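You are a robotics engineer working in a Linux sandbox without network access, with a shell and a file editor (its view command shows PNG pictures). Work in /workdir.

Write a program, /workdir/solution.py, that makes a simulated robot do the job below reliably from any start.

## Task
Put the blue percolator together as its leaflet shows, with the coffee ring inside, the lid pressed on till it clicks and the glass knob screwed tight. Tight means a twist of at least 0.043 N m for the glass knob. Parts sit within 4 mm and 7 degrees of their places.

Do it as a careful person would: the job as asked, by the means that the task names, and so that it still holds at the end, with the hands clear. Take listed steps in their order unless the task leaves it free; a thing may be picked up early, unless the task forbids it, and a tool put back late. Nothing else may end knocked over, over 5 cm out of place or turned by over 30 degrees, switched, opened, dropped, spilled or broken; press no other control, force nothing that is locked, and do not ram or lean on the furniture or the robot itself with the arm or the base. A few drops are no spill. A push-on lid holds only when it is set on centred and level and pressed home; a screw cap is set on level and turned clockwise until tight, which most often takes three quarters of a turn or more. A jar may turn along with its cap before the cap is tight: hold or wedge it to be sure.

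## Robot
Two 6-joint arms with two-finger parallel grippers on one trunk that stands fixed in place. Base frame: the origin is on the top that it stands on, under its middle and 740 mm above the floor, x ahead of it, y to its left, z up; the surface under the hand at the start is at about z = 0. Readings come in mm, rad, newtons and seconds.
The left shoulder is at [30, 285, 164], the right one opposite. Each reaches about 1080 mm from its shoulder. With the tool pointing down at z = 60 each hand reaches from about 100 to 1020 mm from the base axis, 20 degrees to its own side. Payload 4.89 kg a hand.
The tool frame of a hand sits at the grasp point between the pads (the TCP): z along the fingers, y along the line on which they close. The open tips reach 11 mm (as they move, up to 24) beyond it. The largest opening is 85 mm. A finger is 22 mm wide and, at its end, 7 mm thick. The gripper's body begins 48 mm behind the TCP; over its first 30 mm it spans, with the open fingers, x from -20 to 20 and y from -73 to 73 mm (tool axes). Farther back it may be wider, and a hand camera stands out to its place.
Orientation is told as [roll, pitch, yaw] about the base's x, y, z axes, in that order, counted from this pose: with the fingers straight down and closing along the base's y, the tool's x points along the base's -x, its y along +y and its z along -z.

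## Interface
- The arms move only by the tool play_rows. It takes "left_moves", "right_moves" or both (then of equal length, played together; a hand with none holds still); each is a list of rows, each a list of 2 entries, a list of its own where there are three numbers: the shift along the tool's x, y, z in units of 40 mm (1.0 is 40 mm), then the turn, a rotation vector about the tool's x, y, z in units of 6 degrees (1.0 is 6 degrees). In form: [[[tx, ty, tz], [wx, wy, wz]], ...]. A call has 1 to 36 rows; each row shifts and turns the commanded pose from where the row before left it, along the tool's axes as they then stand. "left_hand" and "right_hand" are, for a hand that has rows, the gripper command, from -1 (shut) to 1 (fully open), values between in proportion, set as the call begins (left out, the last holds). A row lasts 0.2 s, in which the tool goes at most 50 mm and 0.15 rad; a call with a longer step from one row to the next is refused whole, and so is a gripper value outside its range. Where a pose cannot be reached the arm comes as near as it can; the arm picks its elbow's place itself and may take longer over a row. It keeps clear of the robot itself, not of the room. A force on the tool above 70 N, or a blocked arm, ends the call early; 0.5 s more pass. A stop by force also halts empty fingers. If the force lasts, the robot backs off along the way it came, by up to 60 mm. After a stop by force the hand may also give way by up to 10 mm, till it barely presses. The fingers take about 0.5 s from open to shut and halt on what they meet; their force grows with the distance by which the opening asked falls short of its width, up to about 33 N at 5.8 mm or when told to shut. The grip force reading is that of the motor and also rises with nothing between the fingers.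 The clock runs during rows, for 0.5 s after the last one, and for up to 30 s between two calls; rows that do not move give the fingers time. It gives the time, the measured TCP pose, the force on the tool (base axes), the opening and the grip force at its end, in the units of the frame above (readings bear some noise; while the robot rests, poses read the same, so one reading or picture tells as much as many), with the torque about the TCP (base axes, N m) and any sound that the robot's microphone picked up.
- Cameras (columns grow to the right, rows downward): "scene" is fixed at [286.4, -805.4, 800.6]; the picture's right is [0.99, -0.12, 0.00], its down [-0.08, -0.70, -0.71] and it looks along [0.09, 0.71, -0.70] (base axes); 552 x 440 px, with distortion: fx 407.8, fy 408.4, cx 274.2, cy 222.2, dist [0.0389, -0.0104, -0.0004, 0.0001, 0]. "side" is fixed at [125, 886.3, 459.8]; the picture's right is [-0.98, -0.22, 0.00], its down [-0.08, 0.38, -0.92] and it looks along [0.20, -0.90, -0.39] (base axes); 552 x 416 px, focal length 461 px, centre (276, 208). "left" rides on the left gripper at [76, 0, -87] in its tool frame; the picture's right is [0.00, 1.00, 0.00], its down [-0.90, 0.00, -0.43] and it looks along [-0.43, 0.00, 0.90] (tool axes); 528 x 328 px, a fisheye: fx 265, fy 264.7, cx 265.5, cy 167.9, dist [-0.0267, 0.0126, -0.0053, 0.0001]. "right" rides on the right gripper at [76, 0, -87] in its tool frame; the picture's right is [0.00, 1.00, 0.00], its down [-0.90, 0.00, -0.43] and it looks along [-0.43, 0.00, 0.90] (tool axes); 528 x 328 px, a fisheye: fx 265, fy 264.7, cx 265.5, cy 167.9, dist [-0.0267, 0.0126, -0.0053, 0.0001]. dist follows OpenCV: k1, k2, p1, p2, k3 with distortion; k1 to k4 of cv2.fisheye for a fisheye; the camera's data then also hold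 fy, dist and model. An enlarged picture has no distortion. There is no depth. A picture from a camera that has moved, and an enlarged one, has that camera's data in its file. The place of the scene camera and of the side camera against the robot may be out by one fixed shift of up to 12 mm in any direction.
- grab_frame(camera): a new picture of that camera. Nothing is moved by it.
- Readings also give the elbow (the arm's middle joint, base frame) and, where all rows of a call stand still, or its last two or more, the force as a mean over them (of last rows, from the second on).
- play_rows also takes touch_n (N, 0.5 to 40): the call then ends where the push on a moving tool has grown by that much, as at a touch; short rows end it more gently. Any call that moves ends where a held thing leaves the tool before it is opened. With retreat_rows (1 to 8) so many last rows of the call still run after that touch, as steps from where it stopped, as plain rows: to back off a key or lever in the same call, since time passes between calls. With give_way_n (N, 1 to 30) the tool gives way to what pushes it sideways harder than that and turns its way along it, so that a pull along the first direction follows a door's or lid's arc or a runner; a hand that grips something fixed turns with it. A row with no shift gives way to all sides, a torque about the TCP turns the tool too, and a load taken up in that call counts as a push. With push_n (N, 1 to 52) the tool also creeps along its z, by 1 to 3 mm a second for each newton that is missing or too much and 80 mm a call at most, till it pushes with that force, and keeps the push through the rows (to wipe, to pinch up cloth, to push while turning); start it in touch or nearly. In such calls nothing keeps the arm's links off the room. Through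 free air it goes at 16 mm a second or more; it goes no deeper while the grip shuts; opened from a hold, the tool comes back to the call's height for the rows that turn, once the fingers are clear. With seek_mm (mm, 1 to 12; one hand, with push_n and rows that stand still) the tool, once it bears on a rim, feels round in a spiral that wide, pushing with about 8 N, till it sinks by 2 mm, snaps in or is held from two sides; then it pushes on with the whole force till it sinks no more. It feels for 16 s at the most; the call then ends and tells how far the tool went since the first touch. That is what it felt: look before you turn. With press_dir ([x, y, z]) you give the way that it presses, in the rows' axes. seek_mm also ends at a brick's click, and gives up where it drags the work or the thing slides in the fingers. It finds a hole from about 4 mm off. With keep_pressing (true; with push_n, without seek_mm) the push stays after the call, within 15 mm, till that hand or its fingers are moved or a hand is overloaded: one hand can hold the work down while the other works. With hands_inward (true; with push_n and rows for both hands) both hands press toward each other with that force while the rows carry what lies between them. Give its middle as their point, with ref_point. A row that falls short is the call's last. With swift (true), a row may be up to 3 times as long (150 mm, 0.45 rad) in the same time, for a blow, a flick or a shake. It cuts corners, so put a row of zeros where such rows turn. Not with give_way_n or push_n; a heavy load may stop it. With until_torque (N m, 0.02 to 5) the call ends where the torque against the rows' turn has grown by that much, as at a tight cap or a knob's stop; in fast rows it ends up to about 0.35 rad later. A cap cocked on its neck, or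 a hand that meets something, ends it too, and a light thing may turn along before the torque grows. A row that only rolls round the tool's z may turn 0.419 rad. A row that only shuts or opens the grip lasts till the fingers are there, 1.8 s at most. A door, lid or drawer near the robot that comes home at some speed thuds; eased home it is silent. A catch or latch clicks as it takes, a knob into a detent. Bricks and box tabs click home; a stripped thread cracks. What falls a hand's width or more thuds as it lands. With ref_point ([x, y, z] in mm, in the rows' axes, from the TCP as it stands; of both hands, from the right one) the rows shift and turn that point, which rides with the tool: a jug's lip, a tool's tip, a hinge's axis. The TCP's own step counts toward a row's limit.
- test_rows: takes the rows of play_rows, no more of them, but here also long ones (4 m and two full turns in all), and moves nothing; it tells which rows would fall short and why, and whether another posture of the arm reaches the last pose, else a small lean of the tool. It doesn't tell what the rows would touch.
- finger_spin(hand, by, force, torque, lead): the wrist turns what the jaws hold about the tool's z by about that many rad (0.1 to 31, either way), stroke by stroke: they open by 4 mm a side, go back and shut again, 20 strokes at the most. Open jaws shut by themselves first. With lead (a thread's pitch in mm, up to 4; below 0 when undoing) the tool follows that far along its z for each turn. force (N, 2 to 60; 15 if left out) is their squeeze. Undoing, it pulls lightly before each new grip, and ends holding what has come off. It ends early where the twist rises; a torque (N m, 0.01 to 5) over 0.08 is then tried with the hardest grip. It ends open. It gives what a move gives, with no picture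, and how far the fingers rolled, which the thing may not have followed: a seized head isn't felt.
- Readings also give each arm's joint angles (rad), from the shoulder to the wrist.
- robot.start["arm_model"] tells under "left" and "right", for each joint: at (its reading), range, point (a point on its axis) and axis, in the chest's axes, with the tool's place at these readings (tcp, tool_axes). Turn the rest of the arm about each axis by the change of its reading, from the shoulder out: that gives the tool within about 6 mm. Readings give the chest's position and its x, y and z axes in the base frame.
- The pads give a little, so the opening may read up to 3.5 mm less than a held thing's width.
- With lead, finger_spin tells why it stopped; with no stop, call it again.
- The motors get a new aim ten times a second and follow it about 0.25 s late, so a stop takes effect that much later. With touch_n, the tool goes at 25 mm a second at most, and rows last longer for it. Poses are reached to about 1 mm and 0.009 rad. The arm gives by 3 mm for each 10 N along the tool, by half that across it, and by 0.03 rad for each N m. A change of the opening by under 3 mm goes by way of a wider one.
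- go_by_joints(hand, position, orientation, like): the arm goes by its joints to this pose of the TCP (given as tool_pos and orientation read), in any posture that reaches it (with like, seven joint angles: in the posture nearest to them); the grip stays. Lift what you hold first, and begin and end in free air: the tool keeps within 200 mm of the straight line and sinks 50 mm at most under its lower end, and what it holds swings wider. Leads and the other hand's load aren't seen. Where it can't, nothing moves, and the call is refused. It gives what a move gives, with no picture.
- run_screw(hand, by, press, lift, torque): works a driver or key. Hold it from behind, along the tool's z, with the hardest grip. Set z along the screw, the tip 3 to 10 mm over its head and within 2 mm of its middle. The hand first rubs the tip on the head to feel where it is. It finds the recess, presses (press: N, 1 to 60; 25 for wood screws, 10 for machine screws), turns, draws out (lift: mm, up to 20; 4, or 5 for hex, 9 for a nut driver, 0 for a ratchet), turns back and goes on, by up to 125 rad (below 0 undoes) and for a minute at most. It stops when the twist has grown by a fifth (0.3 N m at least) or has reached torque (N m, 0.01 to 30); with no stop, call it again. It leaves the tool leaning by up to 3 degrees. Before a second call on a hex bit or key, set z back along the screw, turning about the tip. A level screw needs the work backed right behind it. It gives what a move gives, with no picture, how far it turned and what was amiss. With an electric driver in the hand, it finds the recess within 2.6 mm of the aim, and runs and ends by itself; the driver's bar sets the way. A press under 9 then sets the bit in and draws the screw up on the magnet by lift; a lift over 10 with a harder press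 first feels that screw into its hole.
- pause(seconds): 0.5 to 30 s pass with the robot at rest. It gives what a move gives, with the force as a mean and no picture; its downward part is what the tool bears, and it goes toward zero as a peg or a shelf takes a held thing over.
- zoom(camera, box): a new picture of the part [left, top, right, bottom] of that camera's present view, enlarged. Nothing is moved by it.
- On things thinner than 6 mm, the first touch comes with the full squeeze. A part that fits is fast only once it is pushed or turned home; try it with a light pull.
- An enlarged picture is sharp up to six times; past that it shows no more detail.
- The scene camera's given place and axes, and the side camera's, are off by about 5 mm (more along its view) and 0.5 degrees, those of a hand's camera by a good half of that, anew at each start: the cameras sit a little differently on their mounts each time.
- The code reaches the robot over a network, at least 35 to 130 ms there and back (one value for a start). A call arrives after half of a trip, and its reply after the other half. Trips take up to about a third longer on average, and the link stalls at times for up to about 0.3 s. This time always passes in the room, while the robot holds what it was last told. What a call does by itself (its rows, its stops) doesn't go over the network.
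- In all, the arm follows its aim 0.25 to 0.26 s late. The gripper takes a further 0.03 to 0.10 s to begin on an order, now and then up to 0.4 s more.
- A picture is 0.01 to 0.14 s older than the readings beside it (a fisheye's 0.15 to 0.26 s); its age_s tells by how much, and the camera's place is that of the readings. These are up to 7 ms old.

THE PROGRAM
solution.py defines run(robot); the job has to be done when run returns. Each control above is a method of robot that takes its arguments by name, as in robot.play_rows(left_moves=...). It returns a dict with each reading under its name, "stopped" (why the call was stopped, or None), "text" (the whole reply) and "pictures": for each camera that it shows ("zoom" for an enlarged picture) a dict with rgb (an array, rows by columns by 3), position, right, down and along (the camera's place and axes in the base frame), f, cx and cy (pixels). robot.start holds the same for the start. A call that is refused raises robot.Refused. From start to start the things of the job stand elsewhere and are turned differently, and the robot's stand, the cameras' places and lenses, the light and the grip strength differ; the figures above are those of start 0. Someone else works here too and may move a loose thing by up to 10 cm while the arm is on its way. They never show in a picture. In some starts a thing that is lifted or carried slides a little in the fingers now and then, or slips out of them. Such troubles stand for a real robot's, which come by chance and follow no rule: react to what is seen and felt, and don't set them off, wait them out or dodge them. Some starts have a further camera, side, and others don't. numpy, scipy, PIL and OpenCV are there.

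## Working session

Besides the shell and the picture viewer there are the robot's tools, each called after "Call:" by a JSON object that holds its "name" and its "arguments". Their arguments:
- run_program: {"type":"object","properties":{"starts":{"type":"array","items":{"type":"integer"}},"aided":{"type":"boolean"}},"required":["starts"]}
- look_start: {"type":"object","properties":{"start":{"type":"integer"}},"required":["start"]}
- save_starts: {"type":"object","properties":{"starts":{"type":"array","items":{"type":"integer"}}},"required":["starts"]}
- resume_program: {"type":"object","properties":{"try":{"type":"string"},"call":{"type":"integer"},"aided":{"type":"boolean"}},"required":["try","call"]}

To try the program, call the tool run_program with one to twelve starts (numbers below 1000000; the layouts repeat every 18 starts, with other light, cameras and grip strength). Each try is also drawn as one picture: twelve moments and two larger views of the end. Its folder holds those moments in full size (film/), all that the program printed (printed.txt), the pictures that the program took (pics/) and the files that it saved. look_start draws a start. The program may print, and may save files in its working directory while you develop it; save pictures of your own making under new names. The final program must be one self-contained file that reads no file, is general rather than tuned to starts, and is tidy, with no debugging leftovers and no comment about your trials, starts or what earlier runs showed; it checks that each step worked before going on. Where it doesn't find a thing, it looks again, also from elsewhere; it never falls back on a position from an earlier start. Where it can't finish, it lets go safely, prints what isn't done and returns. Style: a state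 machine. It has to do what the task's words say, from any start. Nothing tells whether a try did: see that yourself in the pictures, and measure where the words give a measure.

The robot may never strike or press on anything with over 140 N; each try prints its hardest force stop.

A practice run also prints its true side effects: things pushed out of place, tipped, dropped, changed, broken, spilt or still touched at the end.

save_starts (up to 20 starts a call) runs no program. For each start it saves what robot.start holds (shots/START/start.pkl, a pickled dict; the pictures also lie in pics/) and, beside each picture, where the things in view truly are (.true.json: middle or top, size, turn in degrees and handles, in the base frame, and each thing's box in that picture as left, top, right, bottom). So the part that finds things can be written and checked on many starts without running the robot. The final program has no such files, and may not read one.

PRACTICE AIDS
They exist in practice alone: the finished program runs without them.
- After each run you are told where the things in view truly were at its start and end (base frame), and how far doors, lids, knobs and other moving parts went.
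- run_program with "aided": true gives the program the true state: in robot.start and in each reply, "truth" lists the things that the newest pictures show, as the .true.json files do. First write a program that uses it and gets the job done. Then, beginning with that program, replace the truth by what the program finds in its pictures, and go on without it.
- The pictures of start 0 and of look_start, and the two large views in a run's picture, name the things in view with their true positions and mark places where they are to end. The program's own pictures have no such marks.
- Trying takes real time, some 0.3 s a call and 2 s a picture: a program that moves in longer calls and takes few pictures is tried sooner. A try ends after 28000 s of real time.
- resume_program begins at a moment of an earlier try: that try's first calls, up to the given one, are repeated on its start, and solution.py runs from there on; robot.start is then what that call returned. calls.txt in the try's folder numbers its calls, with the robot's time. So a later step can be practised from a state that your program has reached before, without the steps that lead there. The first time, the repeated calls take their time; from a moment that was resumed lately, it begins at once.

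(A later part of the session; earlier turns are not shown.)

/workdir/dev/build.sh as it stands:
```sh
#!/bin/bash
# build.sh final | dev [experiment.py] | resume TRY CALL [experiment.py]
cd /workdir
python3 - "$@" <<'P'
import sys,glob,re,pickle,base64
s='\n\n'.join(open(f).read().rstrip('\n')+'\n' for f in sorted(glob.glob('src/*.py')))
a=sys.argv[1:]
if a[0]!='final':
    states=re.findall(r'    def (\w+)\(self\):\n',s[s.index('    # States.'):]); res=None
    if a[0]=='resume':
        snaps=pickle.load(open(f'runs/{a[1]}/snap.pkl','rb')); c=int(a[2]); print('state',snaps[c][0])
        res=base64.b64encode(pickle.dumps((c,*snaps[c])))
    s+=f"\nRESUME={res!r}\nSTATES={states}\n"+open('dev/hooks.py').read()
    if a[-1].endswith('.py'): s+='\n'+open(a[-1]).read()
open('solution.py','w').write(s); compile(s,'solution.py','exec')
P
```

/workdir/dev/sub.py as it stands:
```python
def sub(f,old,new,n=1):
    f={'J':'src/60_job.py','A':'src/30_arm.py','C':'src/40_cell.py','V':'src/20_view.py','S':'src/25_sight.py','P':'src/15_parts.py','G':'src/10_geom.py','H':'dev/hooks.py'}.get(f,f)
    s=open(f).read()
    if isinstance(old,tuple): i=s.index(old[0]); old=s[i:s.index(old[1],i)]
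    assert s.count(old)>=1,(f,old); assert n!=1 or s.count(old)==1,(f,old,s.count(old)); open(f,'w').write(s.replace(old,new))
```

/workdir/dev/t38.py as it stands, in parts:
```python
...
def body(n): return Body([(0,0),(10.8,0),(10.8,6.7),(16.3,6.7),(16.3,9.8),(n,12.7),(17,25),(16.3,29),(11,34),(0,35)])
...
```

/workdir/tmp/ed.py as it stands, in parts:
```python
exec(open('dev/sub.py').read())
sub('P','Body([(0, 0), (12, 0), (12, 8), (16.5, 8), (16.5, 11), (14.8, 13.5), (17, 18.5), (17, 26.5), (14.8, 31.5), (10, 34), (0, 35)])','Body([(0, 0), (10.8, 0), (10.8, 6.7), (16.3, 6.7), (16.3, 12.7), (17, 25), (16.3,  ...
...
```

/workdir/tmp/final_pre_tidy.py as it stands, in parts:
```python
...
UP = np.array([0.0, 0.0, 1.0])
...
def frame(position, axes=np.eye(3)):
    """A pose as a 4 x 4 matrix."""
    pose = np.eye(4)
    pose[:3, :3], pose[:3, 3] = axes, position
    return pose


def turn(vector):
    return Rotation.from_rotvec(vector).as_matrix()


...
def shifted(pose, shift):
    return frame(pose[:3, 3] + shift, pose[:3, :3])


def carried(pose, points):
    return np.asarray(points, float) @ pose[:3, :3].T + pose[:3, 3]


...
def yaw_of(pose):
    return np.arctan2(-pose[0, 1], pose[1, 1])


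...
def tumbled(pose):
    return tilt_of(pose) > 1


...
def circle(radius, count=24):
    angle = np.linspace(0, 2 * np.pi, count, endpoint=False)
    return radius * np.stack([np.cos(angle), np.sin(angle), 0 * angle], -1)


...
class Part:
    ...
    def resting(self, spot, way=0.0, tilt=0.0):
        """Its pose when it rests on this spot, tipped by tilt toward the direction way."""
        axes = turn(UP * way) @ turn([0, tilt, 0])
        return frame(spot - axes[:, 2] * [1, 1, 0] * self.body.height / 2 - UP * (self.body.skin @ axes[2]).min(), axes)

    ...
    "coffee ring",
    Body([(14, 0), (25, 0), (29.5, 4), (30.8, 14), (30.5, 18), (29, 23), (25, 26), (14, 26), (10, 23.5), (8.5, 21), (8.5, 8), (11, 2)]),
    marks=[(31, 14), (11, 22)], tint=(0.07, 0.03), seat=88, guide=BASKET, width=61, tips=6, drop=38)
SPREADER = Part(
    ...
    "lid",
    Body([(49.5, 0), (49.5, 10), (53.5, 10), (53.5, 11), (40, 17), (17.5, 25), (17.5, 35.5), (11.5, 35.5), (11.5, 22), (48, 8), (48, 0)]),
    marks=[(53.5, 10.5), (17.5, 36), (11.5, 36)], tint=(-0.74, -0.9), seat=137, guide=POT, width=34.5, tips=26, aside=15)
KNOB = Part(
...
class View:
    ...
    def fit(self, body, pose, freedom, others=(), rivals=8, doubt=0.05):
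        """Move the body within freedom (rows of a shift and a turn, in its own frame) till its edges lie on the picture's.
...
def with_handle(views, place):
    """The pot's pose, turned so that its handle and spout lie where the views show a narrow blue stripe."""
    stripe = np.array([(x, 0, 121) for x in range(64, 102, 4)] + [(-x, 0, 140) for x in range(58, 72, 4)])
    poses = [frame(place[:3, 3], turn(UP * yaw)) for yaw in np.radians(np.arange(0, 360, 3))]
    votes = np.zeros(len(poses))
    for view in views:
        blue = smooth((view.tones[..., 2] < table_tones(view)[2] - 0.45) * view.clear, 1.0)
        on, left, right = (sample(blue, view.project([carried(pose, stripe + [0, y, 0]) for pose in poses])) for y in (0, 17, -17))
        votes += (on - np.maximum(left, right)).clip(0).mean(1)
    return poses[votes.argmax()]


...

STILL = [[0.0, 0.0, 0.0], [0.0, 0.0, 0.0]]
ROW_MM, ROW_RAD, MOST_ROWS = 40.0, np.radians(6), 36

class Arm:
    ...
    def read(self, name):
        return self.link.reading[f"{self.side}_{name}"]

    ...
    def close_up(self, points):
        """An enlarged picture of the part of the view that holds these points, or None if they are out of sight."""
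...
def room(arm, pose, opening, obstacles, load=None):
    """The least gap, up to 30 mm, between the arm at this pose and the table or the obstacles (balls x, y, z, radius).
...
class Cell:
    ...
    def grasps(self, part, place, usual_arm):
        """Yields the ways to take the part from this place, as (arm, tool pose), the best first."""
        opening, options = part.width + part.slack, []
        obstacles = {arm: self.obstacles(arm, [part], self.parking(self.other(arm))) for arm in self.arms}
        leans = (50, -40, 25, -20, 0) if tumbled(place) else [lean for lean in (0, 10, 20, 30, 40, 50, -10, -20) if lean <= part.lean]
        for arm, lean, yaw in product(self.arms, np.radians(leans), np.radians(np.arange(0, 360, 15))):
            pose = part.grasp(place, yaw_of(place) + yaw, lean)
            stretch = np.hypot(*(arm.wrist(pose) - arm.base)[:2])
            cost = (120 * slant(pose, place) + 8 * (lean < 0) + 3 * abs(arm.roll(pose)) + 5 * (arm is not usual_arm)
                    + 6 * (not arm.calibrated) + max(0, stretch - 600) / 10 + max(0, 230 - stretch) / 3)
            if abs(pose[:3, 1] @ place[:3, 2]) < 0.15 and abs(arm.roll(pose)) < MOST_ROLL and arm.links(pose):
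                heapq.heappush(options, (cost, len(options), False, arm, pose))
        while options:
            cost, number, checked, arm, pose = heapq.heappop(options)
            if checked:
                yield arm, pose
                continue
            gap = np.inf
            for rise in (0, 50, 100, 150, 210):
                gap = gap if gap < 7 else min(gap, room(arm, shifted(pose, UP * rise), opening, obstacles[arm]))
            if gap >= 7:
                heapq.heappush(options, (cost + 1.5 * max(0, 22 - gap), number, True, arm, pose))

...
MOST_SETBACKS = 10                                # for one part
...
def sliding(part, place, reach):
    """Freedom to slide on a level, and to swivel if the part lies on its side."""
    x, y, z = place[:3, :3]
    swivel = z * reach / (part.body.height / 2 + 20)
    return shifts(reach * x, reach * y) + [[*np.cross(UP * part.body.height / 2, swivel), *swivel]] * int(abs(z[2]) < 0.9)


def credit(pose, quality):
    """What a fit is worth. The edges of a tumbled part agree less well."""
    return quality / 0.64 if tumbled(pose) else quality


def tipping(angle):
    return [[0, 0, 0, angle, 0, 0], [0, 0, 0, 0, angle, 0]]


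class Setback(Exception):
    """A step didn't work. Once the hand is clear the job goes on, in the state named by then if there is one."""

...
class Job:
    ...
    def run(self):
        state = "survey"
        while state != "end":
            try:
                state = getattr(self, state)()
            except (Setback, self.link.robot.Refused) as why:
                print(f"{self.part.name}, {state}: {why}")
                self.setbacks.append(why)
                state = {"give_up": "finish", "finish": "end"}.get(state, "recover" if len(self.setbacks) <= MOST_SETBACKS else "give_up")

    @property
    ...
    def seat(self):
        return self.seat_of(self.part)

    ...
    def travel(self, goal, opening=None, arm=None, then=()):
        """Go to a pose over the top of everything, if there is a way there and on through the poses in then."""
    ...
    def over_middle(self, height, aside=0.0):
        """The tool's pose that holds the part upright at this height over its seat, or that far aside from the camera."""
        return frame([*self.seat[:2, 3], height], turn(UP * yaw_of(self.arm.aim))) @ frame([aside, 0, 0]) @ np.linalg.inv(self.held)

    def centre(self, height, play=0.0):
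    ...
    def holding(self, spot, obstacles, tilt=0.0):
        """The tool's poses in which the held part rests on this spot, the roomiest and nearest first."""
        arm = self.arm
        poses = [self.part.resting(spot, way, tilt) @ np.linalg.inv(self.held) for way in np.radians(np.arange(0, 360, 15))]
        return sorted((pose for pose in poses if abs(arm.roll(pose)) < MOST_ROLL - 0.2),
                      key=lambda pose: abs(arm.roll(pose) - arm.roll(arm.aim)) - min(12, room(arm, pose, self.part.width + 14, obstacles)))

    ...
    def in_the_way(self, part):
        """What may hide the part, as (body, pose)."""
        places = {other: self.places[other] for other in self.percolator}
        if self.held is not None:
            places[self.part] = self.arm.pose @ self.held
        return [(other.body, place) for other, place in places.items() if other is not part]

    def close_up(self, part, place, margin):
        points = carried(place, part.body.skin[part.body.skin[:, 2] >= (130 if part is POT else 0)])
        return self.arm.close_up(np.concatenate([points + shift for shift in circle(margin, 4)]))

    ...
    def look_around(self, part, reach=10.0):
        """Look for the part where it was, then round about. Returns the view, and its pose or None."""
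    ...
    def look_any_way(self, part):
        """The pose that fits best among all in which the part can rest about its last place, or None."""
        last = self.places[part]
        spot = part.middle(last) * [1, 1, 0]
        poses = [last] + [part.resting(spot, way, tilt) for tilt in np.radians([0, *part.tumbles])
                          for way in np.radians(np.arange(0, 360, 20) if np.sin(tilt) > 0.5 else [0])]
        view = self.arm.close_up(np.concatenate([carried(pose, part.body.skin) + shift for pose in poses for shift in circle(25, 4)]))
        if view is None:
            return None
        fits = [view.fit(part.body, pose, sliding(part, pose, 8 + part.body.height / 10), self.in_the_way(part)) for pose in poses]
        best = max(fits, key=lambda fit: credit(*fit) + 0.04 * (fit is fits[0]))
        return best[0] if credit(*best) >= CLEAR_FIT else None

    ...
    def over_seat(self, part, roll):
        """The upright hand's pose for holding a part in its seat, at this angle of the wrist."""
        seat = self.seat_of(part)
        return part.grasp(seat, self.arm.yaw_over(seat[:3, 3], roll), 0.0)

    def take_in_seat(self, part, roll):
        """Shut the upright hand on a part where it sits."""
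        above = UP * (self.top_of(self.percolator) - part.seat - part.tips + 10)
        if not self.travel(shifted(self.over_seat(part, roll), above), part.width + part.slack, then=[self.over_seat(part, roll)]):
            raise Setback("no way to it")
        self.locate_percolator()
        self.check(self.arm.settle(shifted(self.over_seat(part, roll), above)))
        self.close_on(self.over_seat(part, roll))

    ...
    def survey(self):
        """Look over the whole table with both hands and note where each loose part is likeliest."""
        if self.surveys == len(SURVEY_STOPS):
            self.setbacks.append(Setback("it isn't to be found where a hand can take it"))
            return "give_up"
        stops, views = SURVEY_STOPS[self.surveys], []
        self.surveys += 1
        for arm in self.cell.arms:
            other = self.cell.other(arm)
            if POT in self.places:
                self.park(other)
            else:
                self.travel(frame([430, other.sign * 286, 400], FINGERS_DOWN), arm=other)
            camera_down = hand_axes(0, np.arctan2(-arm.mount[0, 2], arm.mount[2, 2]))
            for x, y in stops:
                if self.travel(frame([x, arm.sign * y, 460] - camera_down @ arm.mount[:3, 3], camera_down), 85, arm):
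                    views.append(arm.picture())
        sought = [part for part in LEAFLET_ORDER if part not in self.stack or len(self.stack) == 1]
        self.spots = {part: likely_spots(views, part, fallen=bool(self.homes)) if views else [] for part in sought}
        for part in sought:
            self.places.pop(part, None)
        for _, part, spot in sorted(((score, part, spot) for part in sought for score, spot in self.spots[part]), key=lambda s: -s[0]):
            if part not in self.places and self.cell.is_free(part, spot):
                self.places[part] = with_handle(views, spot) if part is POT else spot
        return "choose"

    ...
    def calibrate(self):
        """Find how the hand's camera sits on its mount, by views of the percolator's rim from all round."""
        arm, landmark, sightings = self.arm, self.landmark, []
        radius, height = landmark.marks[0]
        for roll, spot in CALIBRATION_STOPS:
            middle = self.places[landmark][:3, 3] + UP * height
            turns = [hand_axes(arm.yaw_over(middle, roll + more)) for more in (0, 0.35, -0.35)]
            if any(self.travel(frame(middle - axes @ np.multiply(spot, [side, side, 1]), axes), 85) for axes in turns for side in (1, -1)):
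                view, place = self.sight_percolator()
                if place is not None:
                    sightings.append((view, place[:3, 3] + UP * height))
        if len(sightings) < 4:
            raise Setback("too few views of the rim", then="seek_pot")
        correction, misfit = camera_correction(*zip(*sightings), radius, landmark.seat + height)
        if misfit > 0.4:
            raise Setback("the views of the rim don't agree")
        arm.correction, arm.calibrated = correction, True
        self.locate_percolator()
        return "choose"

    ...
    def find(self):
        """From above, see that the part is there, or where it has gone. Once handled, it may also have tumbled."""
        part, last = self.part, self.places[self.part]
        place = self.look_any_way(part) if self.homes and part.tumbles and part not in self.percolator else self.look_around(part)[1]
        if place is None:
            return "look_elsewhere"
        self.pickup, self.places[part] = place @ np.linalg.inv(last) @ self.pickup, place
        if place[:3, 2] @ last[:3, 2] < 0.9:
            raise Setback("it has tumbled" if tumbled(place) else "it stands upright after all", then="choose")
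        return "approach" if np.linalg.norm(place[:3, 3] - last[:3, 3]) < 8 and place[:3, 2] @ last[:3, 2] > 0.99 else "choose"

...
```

```bash
cd /workdir && cp -r src tmp/src_pre_tidy && python3 - <<'E'
exec(open('dev/sub.py').read())
sub('A','STILL = [[0.0, 0.0, 0.0], [0.0, 0.0, 0.0]]\n','')
sub('P','(25, 26), (14, 26), (10, 23.5)','(25, 26), (14, 26),\n          (10, 23.5)')
sub('P','(17.5, 35.5), (11.5, 35.5), (11.5, 22)','(17.5, 35.5), (11.5, 35.5),\n          (11.5, 22)')
sub('S','for pose in poses])) for y in (0, 17, -17))','for pose in poses]))\n                           for y in (0, 17, -17))')
sub('C','''        leans = (50, -40, 25, -20, 0) if tumbled(place) else [lean for lean in (0, 10, 20, 30, 40, 50, -10, -20) if lean <= part.lean]
''','''        leans = [lean for lean in (0, 10, 20, 30, 40, 50, -10, -20) if lean <= part.lean]
        if tumbled(place):
            leans = [50, -40, 25, -20, 0]
''')
sub('J','''                state = {"give_up": "finish", "finish": "end"}.get(state, "recover" if len(self.setbacks) <= MOST_SETBACKS else "give_up")
''','''                way_out = "recover" if len(self.setbacks) <= MOST_SETBACKS else "give_up"
                state = {"give_up": "finish", "finish": "end"}.get(state, way_out)
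''')
sub('J','''        return frame([*self.seat[:2, 3], height], turn(UP * yaw_of(self.arm.aim))) @ frame([aside, 0, 0]) @ np.linalg.inv(self.held)
''','''        place = frame([*self.seat[:2, 3], height], turn(UP * yaw_of(self.arm.aim)))
        return place @ frame([aside, 0, 0]) @ np.linalg.inv(self.held)
''')
sub('J','''        arm = self.arm
        poses = [self.part.resting(spot, way, tilt)''','''        arm, opening = self.arm, self.part.width + 14
        poses = [self.part.resting(spot, way, tilt)''')
sub('J','min(12, room(arm, pose, self.part.width + 14, obstacles)))','min(12, room(arm, pose, opening, obstacles)))')
sub('J','''        view = self.arm.close_up(np.concatenate([carried(pose, part.body.skin) + shift for pose in poses for shift in circle(25, 4)]))
''','''        points = np.concatenate([carried(pose, part.body.skin) for pose in poses])
        view = self.arm.close_up(np.concatenate([points + shift for shift in circle(25, 4)]))
''')
sub('J','''        fits = [view.fit(part.body, pose, sliding(part, pose, 8 + part.body.height / 10), self.in_the_way(part)) for pose in poses]
''','''        reach = 8 + part.body.height / 10
        fits = [view.fit(part.body, pose, sliding(part, pose, reach), self.in_the_way(part)) for pose in poses]
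''')
sub('J','''        if not self.travel(shifted(self.over_seat(part, roll), above), part.width + part.slack, then=[self.over_seat(part, roll)]):
''','''        pose = self.over_seat(part, roll)
        if not self.travel(shifted(pose, above), part.width + part.slack, then=[pose]):
''')
sub('J','''        for _, part, spot in sorted(((score, part, spot) for part in sought for score, spot in self.spots[part]), key=lambda s: -s[0]):
''','''        guesses = [(score, part, spot) for part in sought for score, spot in self.spots[part]]
        for _, part, spot in sorted(guesses, key=lambda guess: -guess[0]):
''')
sub('J','''            if any(self.travel(frame(middle - axes @ np.multiply(spot, [side, side, 1]), axes), 85) for axes in turns for side in (1, -1)):
''','''            poses = [frame(middle - axes @ np.multiply(spot, [side, side, 1]), axes) for axes in turns for side in (1, -1)]
            if any(self.travel(pose, 85) for pose in poses):
''')
sub('J','''        place = self.look_any_way(part) if self.homes and part.tumbles and part not in self.percolator else self.look_around(part)[1]
''','''        may_lie = self.homes and part.tumbles and part not in self.percolator
        place = self.look_any_way(part) if may_lie else self.look_around(part)[1]
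''')
c='''def credit(pose, quality):
    """What a fit is worth. The edges of a tumbled part agree less well."""
    return quality / 0.64 if tumbled(pose) else quality


'''
sub('J',c,'')
sub('J','''def tipping(angle):
    return [[0, 0, 0, angle, 0, 0], [0, 0, 0, 0, angle, 0]]


''','''def tipping(angle):
    """Freedom to tip either way."""
    return [[0, 0, 0, angle, 0, 0], [0, 0, 0, 0, angle, 0]]


'''+c)
E
dev/build.sh final; diff tmp/final_pre_tidy.py solution.py; awk 'length>130' solution.py | wc -l; python3 -m pyflakes solution.py 2>&1 | head; python3 -c "import solution"; cp solution.py tmp/final_044.py; rm -rf __pycache__; md5sum solution.py
```

```text
254c254,255
<     Body([(14, 0), (25, 0), (29.5, 4), (30.8, 14), (30.5, 18), (29, 23), (25, 26), (14, 26), (10, 23.5), (8.5, 21), (8.5, 8), (11, 2)]),
---
>     Body([(14, 0), (25, 0), (29.5, 4), (30.8, 14), (30.5, 18), (29, 23), (25, 26), (14, 26),
>           (10, 23.5), (8.5, 21), (8.5, 8), (11, 2)]),
262c263,264
<     Body([(49.5, 0), (49.5, 10), (53.5, 10), (53.5, 11), (40, 17), (17.5, 25), (17.5, 35.5), (11.5, 35.5), (11.5, 22), (48, 8), (48, 0)]),
---
>     Body([(49.5, 0), (49.5, 10), (53.5, 10), (53.5, 11), (40, 17), (17.5, 25), (17.5, 35.5), (11.5, 35.5),
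>           (11.5, 22), (48, 8), (48, 0)]),
477c479,480
<         on, left, right = (sample(blue, view.project([carried(pose, stripe + [0, y, 0]) for pose in poses])) for y in (0, 17, -17))
---
>         on, left, right = (sample(blue, view.project([carried(pose, stripe + [0, y, 0]) for pose in poses]))
>                            for y in (0, 17, -17))
517d519
< STILL = [[0.0, 0.0, 0.0], [0.0, 0.0, 0.0]]
829c831,833
<         leans = (50, -40, 25, -20, 0) if tumbled(place) else [lean for lean in (0, 10, 20, 30, 40, 50, -10, -20) if lean <= part.lean]
---
>         leans = [lean for lean in (0, 10, 20, 30, 40, 50, -10, -20) if lean <= part.lean]
>         if tumbled(place):
>             leans = [50, -40, 25, -20, 0]
880a885,889
> def tipping(angle):
>     """Freedom to tip either way."""
>     return [[0, 0, 0, angle, 0, 0], [0, 0, 0, 0, angle, 0]]
> 
> 
886,889d894
< def tipping(angle):
<     return [[0, 0, 0, angle, 0, 0], [0, 0, 0, 0, angle, 0]]
< 
< 
924c929,930
<                 state = {"give_up": "finish", "finish": "end"}.get(state, "recover" if len(self.setbacks) <= MOST_SETBACKS else "give_up")
---
>                 way_out = "recover" if len(self.setbacks) <= MOST_SETBACKS else "give_up"
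>                 state = {"give_up": "finish", "finish": "end"}.get(state, way_out)
1019c1025,1026
<         return frame([*self.seat[:2, 3], height], turn(UP * yaw_of(self.arm.aim))) @ frame([aside, 0, 0]) @ np.linalg.inv(self.held)
---
>         place = frame([*self.seat[:2, 3], height], turn(UP * yaw_of(self.arm.aim)))
>         return place @ frame([aside, 0, 0]) @ np.linalg.inv(self.held)
1028c1035
<         arm = self.arm
---
>         arm, opening = self.arm, self.part.width + 14
1031c1038
<                       key=lambda pose: abs(arm.roll(pose) - arm.roll(arm.aim)) - min(12, room(arm, pose, self.part.width + 14, obstacles)))
---
>                       key=lambda pose: abs(arm.roll(pose) - arm.roll(arm.aim)) - min(12, room(arm, pose, opening, obstacles)))
1102c1109,1110
<         view = self.arm.close_up(np.concatenate([carried(pose, part.body.skin) + shift for pose in poses for shift in circle(25, 4)]))
---
>         points = np.concatenate([carried(pose, part.body.skin) for pose in poses])
>         view = self.arm.close_up(np.concatenate([points + shift for shift in circle(25, 4)]))
1105c1113,1114
<         fits = [view.fit(part.body, pose, sliding(part, pose, 8 + part.body.height / 10), self.in_the_way(part)) for pose in poses]
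---
>         reach = 8 + part.body.height / 10
>         fits = [view.fit(part.body, pose, sliding(part, pose, reach), self.in_the_way(part)) for pose in poses]
1156c1165,1166
<         if not self.travel(shifted(self.over_seat(part, roll), above), part.width + part.slack, then=[self.over_seat(part, roll)]):
---
>         pose = self.over_seat(part, roll)
>         if not self.travel(shifted(pose, above), part.width + part.slack, then=[pose]):
1202c1212,1213
<         for _, part, spot in sorted(((score, part, spot) for part in sought for score, spot in self.spots[part]), key=lambda s: -s[0]):
---
>         guesses = [(score, part, spot) for part in sought for score, spot in self.spots[part]]
>         for _, part, spot in sorted(guesses, key=lambda guess: -guess[0]):
1231c1242,1243
<             if any(self.travel(frame(middle - axes @ np.multiply(spot, [side, side, 1]), axes), 85) for axes in turns for side in (1, -1)):
---
>             poses = [frame(middle - axes @ np.multiply(spot, [side, side, 1]), axes) for axes in turns for side in (1, -1)]
>             if any(self.travel(pose, 85) for pose in poses):
1256c1268,1269
<         place = self.look_any_way(part) if self.homes and part.tumbles and part not in self.percolator else self.look_around(part)[1]
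---
>         may_lie = self.homes and part.tumbles and part not in self.percolator
>         place = self.look_any_way(part) if may_lie else self.look_around(part)[1]
0
python3.13: No module named pyflakes
20600f2bc486ccbd72341cfd8acc06bb  solution.py
```

Call:
{"name": "run_program", "arguments": {"starts": [82,83,84,85,86,87,88,89,90], "aided": false}}

```text
start 82: the program ran to its end; ended at 586 s after 355 calls; force stops 0; side effects: none; picture: runs/044_start82/film.png
truly, at the start (base frame, mm): enamel percolator pot middle [369.0, 135.0, 73.0], turned -77.0 degrees; pump stem middle [371.0, -115.0, 80.0], turned -110.0 degrees; basket spring middle [322.0, -33.0, 8.0], turned -169.0 degrees; coffee basket middle [153.0, 207.0, 23.0], turned -55.0 degrees; coffee filter ring middle [313.0, 298.0, 13.0], turned 99.0 degrees; spreader plate middle [220.0, -431.0, 9.0], turned 7.0 degrees; percolator lid middle [480.0, -256.0, 18.0], turned 93.0 degrees; glass knob middle [262.0, -130.0, 18.0], turned 86.0 degrees; percolator leaflet middle [605.0, 50.0, 133.0], turned -99.0 degrees
truly, at the end (base frame, mm): enamel percolator pot middle [368.0, 140.0, 73.0], turned -86.0 degrees; pump stem middle [367.0, 153.0, 84.0], turned -105.0 degrees; basket spring middle [368.0, 153.0, 77.0], turned -165.0 degrees; coffee basket middle [368.0, 153.0, 107.0], turned -64.0 degrees; coffee filter ring middle [368.0, 153.0, 101.0], turned 63.0 degrees; spreader plate middle [368.0, 153.0, 139.0], turned 133.0 degrees; percolator lid middle [367.0, 154.0, 155.0], turned 133.0 degrees; glass knob middle [367.0, 154.0, 184.0], turned 99.0 degrees; percolator leaflet middle [605.0, 50.0, 133.0], turned -99.0 degrees; small grate middle [440.0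, 890.0, 21.0], turned -88.0 degrees; small grate middle [270.0, 890.0, 21.0], turned -92.0 degrees; red knob middle [355.0, 760.0, 14.0], turned -40.0 degrees; red knob middle [270.0, 760.0, 14.0], turned -155.0 degrees; burner cap middle [440.0, 760.0, 8.0], turned -90.0 degrees
pump stem, approach: it isn't where it was

start 83: the program ran to its end; ended at 641 s after 379 calls; force stops 0; side effects: none; picture: runs/044_start83/film.png
truly, at the start (base frame, mm): enamel percolator pot middle [390.0, -158.0, 73.0], turned -69.0 degrees; pump stem middle [334.0, 363.0, 80.0], turned -112.0 degrees; basket spring middle [298.0, 441.0, 8.0], turned 78.0 degrees; coffee basket middle [465.0, 226.0, 23.0], turned 164.0 degrees; coffee filter ring middle [353.0, 564.0, 13.0], turned -93.0 degrees; spreader plate middle [275.0, 57.0, 9.0], turned 129.0 degrees; percolator lid middle [196.0, -227.0, 18.0], turned -37.0 degrees; glass knob middle [211.0, -356.0, 18.0], turned 89.0 degrees; percolator leaflet middle [643.0, 182.0, 133.0], turned -89.0 degrees
truly, at the end (base frame, mm): enamel percolator pot middle [388.0, -158.0, 73.0], turned -77.0 degrees; pump stem middle [386.0, -144.0, 84.0], turned -178.0 degrees; coffee basket middle [385.0, -144.0, 107.0], turned 105.0 degrees; coffee filter ring middle [386.0, -147.0, 101.0], turned 158.0 degrees; spreader plate middle [385.0, -145.0, 139.0], turned 121.0 degrees; percolator lid middle [385.0, -145.0, 155.0], turned -36.0 degrees; glass knob middle [385.0, -145.0, 184.0], turned 115.0 degrees; red knob middle [355.0, 860.0, 14.0], turned -40.0 degrees; red knob middle [270.0, 860.0, 14.0], turned -155.0 degrees; burner cap middle [440.0, 860.0, 8.0], turned -90.0 degrees; small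 grate middle [440.0, 990.0, 21.0], turned -88.0 degrees; small grate middle [270.0, 990.0, 21.0], turned -92.0 degrees
basket, grasp: it slipped out of the fingers

start 84: the program ran to its end; ended at 534 s after 339 calls; force stops 0; side effects: none; picture: runs/044_start84/film.png
truly, at the start (base frame, mm): enamel percolator pot middle [339.0, -77.0, 73.0], turned 99.0 degrees; pump stem middle [199.0, 155.0, 80.0], turned 147.0 degrees; basket spring middle [452.0, 189.0, 8.0], turned 9.0 degrees; coffee basket middle [365.0, 106.0, 23.0], turned 103.0 degrees; coffee filter ring middle [311.0, 397.0, 13.0], turned 154.0 degrees; spreader plate middle [158.0, -6.0, 9.0], turned -128.0 degrees; percolator lid middle [372.0, -270.0, 18.0], turned -11.0 degrees; glass knob middle [117.0, -312.0, 18.0], turned 62.0 degrees; percolator leaflet middle [649.0, -25.0, 133.0], turned -90.0 degrees
truly, at the end (base frame, mm): enamel percolator pot middle [345.0, -72.0, 73.0], turned 91.0 degrees; pump stem middle [345.0, -85.0, 84.0], turned 124.0 degrees; basket spring middle [346.0, -85.0, 77.0], turned -46.0 degrees; coffee basket middle [346.0, -85.0, 107.0], turned 80.0 degrees; coffee filter ring middle [345.0, -86.0, 101.0], turned 89.0 degrees; spreader plate middle [346.0, -85.0, 139.0], turned -120.0 degrees; percolator lid middle [345.0, -86.0, 155.0], turned 10.0 degrees; glass knob middle [345.0, -86.0, 184.0], turned 55.0 degrees; small grate middle [440.0, 890.0, 21.0], turned -88.0 degrees; small grate middle [270.0, 890.0, 21.0], turned -92.0 degrees; percolator leaflet middle [649.0, -25.0, 133.0], turned -90.0 degrees; red knob middle [355.0, 760.0, 14.0], turned -40.0 degrees; red knob middle [270.0, 760.0, 14.0], turned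 -155.0 degrees; burner cap middle [440.0, 760.0, 8.0], turned -90.0 degrees

start 85: the program ran to its end; ended at 389 s after 227 calls; force stops 0; side effects: none; picture: runs/044_start85/film.png
truly, at the start (base frame, mm): enamel percolator pot middle [420.0, 25.0, 73.0], turned -92.0 degrees; pump stem middle [121.0, -3.0, 80.0], turned 112.0 degrees; basket spring middle [116.0, 160.0, 8.0], turned -39.0 degrees; coffee basket middle [364.0, 232.0, 23.0], turned 43.0 degrees; coffee filter ring middle [251.0, 372.0, 13.0], turned 132.0 degrees; spreader plate middle [258.0, -11.0, 9.0], turned 74.0 degrees; percolator lid middle [398.0, -273.0, 18.0], turned -116.0 degrees; glass knob middle [198.0, -191.0, 18.0], turned 167.0 degrees; percolator leaflet middle [599.0, 25.0, 133.0], turned -90.0 degrees
truly, at the end (base frame, mm): enamel percolator pot middle [420.0, 25.0, 73.0], turned -92.0 degrees; pump stem middle [421.0, 39.0, 84.0], turned 156.0 degrees; basket spring middle [421.0, 38.0, 77.0], turned 13.0 degrees; coffee basket middle [309.0, 283.0, 44.0], turned -51.0 degrees; coffee filter ring middle [251.0, 372.0, 13.0], turned 132.0 degrees; spreader plate middle [258.0, -11.0, 9.0], turned 74.0 degrees; percolator lid middle [398.0, -273.0, 18.0], turned -116.0 degrees; glass knob middle [198.0, -191.0, 18.0], turned 167.0 degrees; short log middle [258.0, -800.0, 10.0], turned -91.0 degrees; short log middle [202.0, -800.0, 10.0], turned -89.0 degrees; long log middle [258.0, -950.0, 10.0], turned -91.0 degrees; long log middle [202.0, -950.0, 10.0], turned -89.0 degrees; short log middle [146.0, -800.0, 10.0], turned -92.0 degrees
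basket, carry: it slipped out of the fingers
Not done: basket, coffee ring, spreader plate, lid, glass knob. The basket: it isn't to be found where a hand can take it.

start 86: the program ran to its end; ended at 599 s after 355 calls; force stops 0; side effects: none; picture: runs/044_start86/film.png
truly, at the start (base frame, mm): enamel percolator pot middle [155.0, -7.0, 73.0], turned -67.0 degrees; pump stem middle [416.0, 167.0, 80.0], turned -172.0 degrees; basket spring middle [250.0, 199.0, 8.0], turned 163.0 degrees; coffee basket middle [94.0, 204.0, 23.0], turned 112.0 degrees; coffee filter ring middle [508.0, 337.0, 13.0], turned -36.0 degrees; spreader plate middle [424.0, -72.0, 9.0], turned -118.0 degrees; percolator lid middle [298.0, -235.0, 18.0], turned -171.0 degrees; glass knob middle [173.0, -236.0, 18.0], turned 153.0 degrees; percolator leaflet middle [653.0, -85.0, 133.0], turned -90.0 degrees
truly, at the end (base frame, mm): enamel percolator pot middle [154.0, -7.0, 73.0], turned -70.0 degrees; pump stem middle [150.0, 6.0, 84.0], turned 141.0 degrees; basket spring middle [149.0, 6.0, 77.0], turned 98.0 degrees; coffee basket middle [150.0, 5.0, 107.0], turned 94.0 degrees; coffee filter ring middle [150.0, 5.0, 101.0], turned -116.0 degrees; spreader plate middle [150.0, 5.0, 139.0], turned -129.0 degrees; percolator lid middle [149.0, 6.0, 155.0], turned -132.0 degrees; glass knob middle [149.0, 6.0, 184.0], turned -179.0 degrees; small grate middle [440.0, 840.0, 21.0], turned -88.0 degrees; small grate middle [270.0, 840.0, 21.0], turned -92.0 degrees; red knob middle [355.0, 710.0, 14.0], turned -40.0 degrees; red knob middle [270.0, 710.0, 14.0], turned -155.0 degrees; burner cap middle [440.0, 710.0, 8.0], turned -90.0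 degrees

start 87: the program ran to its end; ended at 466 s after 313 calls; force stops 0; side effects: none; picture: runs/044_start87/film.png
truly, at the start (base frame, mm): enamel percolator pot middle [313.0, -24.0, 73.0], turned -58.0 degrees; pump stem middle [135.0, 133.0, 80.0], turned 0.0 degrees; basket spring middle [283.0, 339.0, 8.0], turned -62.0 degrees; coffee basket middle [264.0, 241.0, 23.0], turned 41.0 degrees; coffee filter ring middle [390.0, 288.0, 13.0], turned -54.0 degrees; spreader plate middle [115.0, -127.0, 9.0], turned 27.0 degrees; percolator lid middle [206.0, -369.0, 18.0], turned -178.0 degrees; glass knob middle [313.0, -287.0, 18.0], turned 27.0 degrees; percolator leaflet middle [577.0, 49.0, 133.0], turned -90.0 degrees
truly, at the end (base frame, mm): enamel percolator pot middle [313.0, -24.0, 73.0], turned -58.0 degrees; pump stem middle [305.0, -12.0, 84.0], turned 1.0 degrees; basket spring middle [305.0, -12.0, 77.0], turned -119.0 degrees; coffee basket middle [305.0, -12.0, 107.0], turned 11.0 degrees; coffee filter ring middle [305.0, -13.0, 101.0], turned -96.0 degrees; spreader plate middle [306.0, -12.0, 139.0], turned 58.0 degrees; percolator lid middle [206.0, -369.0, 18.0], turned 168.0 degrees; glass knob middle [313.0, -287.0, 18.0], turned 27.0 degrees; burner cap middle [390.0, 810.0, 8.0], turned -90.0 degrees; red knob middle [305.0, 810.0, 14.0], turned -40.0 degrees; small grate middle [390.0, 940.0, 21.0], turned -88.0 degrees; red knob middle [220.0, 810.0, 14.0], turned -155.0 degrees; small grate middle [220.0, 940.0, 21.0], turned -92.0 degrees
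lid, align: the pot isn't where it was
lid, align: the pot isn't where it was
lid, align: the pot isn't where it was
lid, align: the pot isn't where it was
lid, align: the pot isn't where it was
lid, align: the pot isn't where it was
lid, align: the pot isn't where it was
lid, align: the pot isn't where it was
lid, align: the pot isn't where it was
lid, align: the pot isn't where it was
lid, align: the pot isn't where it was
Not done: lid, glass knob. The lid: the pot isn't where it was.

start 88: the program ran to its end; ended at 694 s after 405 calls; force stops 0; side effects: none; picture: runs/044_start88/film.png
truly, at the start (base frame, mm): enamel percolator pot middle [168.0, 20.0, 73.0], turned 179.0 degrees; pump stem middle [432.0, -15.0, 80.0], turned 17.0 degrees; basket spring middle [256.0, 343.0, 8.0], turned -116.0 degrees; coffee basket middle [468.0, 266.0, 23.0], turned 71.0 degrees; coffee filter ring middle [321.0, -29.0, 13.0], turned -17.0 degrees; spreader plate middle [261.0, -447.0, 9.0], turned 101.0 degrees; percolator lid middle [404.0, -210.0, 18.0], turned -96.0 degrees; glass knob middle [196.0, -214.0, 18.0], turned 165.0 degrees; percolator leaflet middle [599.0, -25.0, 133.0], turned -90.0 degrees
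truly, at the end (base frame, mm): enamel percolator pot middle [167.0, 17.0, 73.0], turned 172.0 degrees; pump stem middle [181.0, 15.0, 84.0], turned 10.0 degrees; basket spring middle [182.0, 15.0, 77.0], turned -127.0 degrees; coffee basket middle [181.0, 15.0, 107.0], turned 12.0 degrees; coffee filter ring middle [183.0, 13.0, 101.0], turned -16.0 degrees; spreader plate middle [181.0, 15.0, 139.0], turned -158.0 degrees; percolator lid middle [181.0, 15.0, 155.0], turned -52.0 degrees; glass knob middle [181.0, 15.0, 184.0], turned -170.0 degrees; burner cap middle [390.0, 760.0, 8.0], turned -90.0 degrees
pump stem, carry: it slipped out of the fingers
basket, approach: it isn't where it was

start 89: the program ran to its end; ended at 554 s after 358 calls; force stops 0; side effects: none; picture: runs/044_start89/film.png
truly, at the start (base frame, mm): enamel percolator pot middle [281.0, 29.0, 73.0], turned 84.0 degrees; pump stem middle [122.0, 61.0, 80.0], turned -63.0 degrees; basket spring middle [248.0, 207.0, 8.0], turned -19.0 degrees; coffee basket middle [229.0, 365.0, 23.0], turned -71.0 degrees; coffee filter ring middle [342.0, 186.0, 13.0], turned 88.0 degrees; spreader plate middle [159.0, -265.0, 9.0], turned 65.0 degrees; percolator lid middle [326.0, -240.0, 18.0], turned 67.0 degrees; glass knob middle [157.0, -58.0, 18.0], turned -152.0 degrees; percolator leaflet middle [579.0, 88.0, 133.0], turned -92.0 degrees
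truly, at the end (base frame, mm): enamel percolator pot middle [287.0, 28.0, 73.0], turned 76.0 degrees; pump stem middle [285.0, 14.0, 84.0], turned -59.0 degrees; basket spring middle [284.0, 13.0, 77.0], turned -92.0 degrees; coffee basket middle [284.0, 13.0, 107.0], turned -137.0 degrees; coffee filter ring middle [285.0, 12.0, 101.0], turned 35.0 degrees; spreader plate middle [285.0, 13.0, 139.0], turned 93.0 degrees; percolator lid middle [284.0, 15.0, 155.0], turned 104.0 degrees; glass knob middle [284.0, 15.0, 184.0], turned -159.0 degrees; percolator leaflet middle [579.0, 88.0, 133.0], turned -92.0 degrees; burner cap middle [390.0, 810.0, 8.0], turned -90.0 degrees; red knob middle [305.0, 810.0, 14.0], turned -40.0 degrees; small grate middle [390.0, 940.0, 21.0], turned -88.0 degrees; red knob middle [220.0, 810.0, 14.0], turned -155.0 degrees; small grate middle [220.0, 940.0, 21.0], turned -92.0 degrees

start 90: the program ran to its end; ended at 585 s after 346 calls; force stops 0; side effects: none; picture: runs/044_start90/film.png
truly, at the start (base frame, mm): enamel percolator pot middle [411.0, -202.0, 73.0], turned -178.0 degrees; pump stem middle [212.0, 64.0, 80.0], turned 154.0 degrees; basket spring middle [320.0, 429.0, 8.0], turned 142.0 degrees; coffee basket middle [353.0, -59.0, 23.0], turned -22.0 degrees; coffee filter ring middle [403.0, 212.0, 13.0], turned -110.0 degrees; spreader plate middle [216.0, -85.0, 9.0], turned 114.0 degrees; percolator lid middle [353.0, -435.0, 18.0], turned -64.0 degrees; glass knob middle [117.0, -252.0, 18.0], turned -83.0 degrees; percolator leaflet middle [633.0, 45.0, 133.0], turned -92.0 degrees
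truly, at the end (base frame, mm): enamel percolator pot middle [416.0, -198.0, 73.0], turned 173.0 degrees; pump stem middle [430.0, -200.0, 84.0], turned -174.0 degrees; basket spring middle [431.0, -199.0, 77.0], turned 133.0 degrees; coffee basket middle [431.0, -201.0, 107.0], turned 14.0 degrees; coffee filter ring middle [431.0, -200.0, 101.0], turned -76.0 degrees; spreader plate middle [431.0, -201.0, 139.0], turned 165.0 degrees; percolator lid middle [429.0, -200.0, 155.0], turned -25.0 degrees; glass knob middle [429.0, -200.0, 184.0], turned -57.0 degrees; short log middle [308.0, -850.0, 10.0], turned -91.0 degrees; percolator leaflet middle [633.0, 45.0, 133.0], turned -92.0 degrees; short log middle [252.0, -850.0, 10.0], turned -89.0 degrees; short log middle [196.0, -850.0, 10.0], turned -92.0 degrees; long log middle [308.0, -1000.0, 10.0], turned -91.0 degrees; long log middle [252.0, -1000.0, 10.0], turned -89.0 degrees; short log middle [140.0, -850.0, 10.0], turned -88.0 degrees
```

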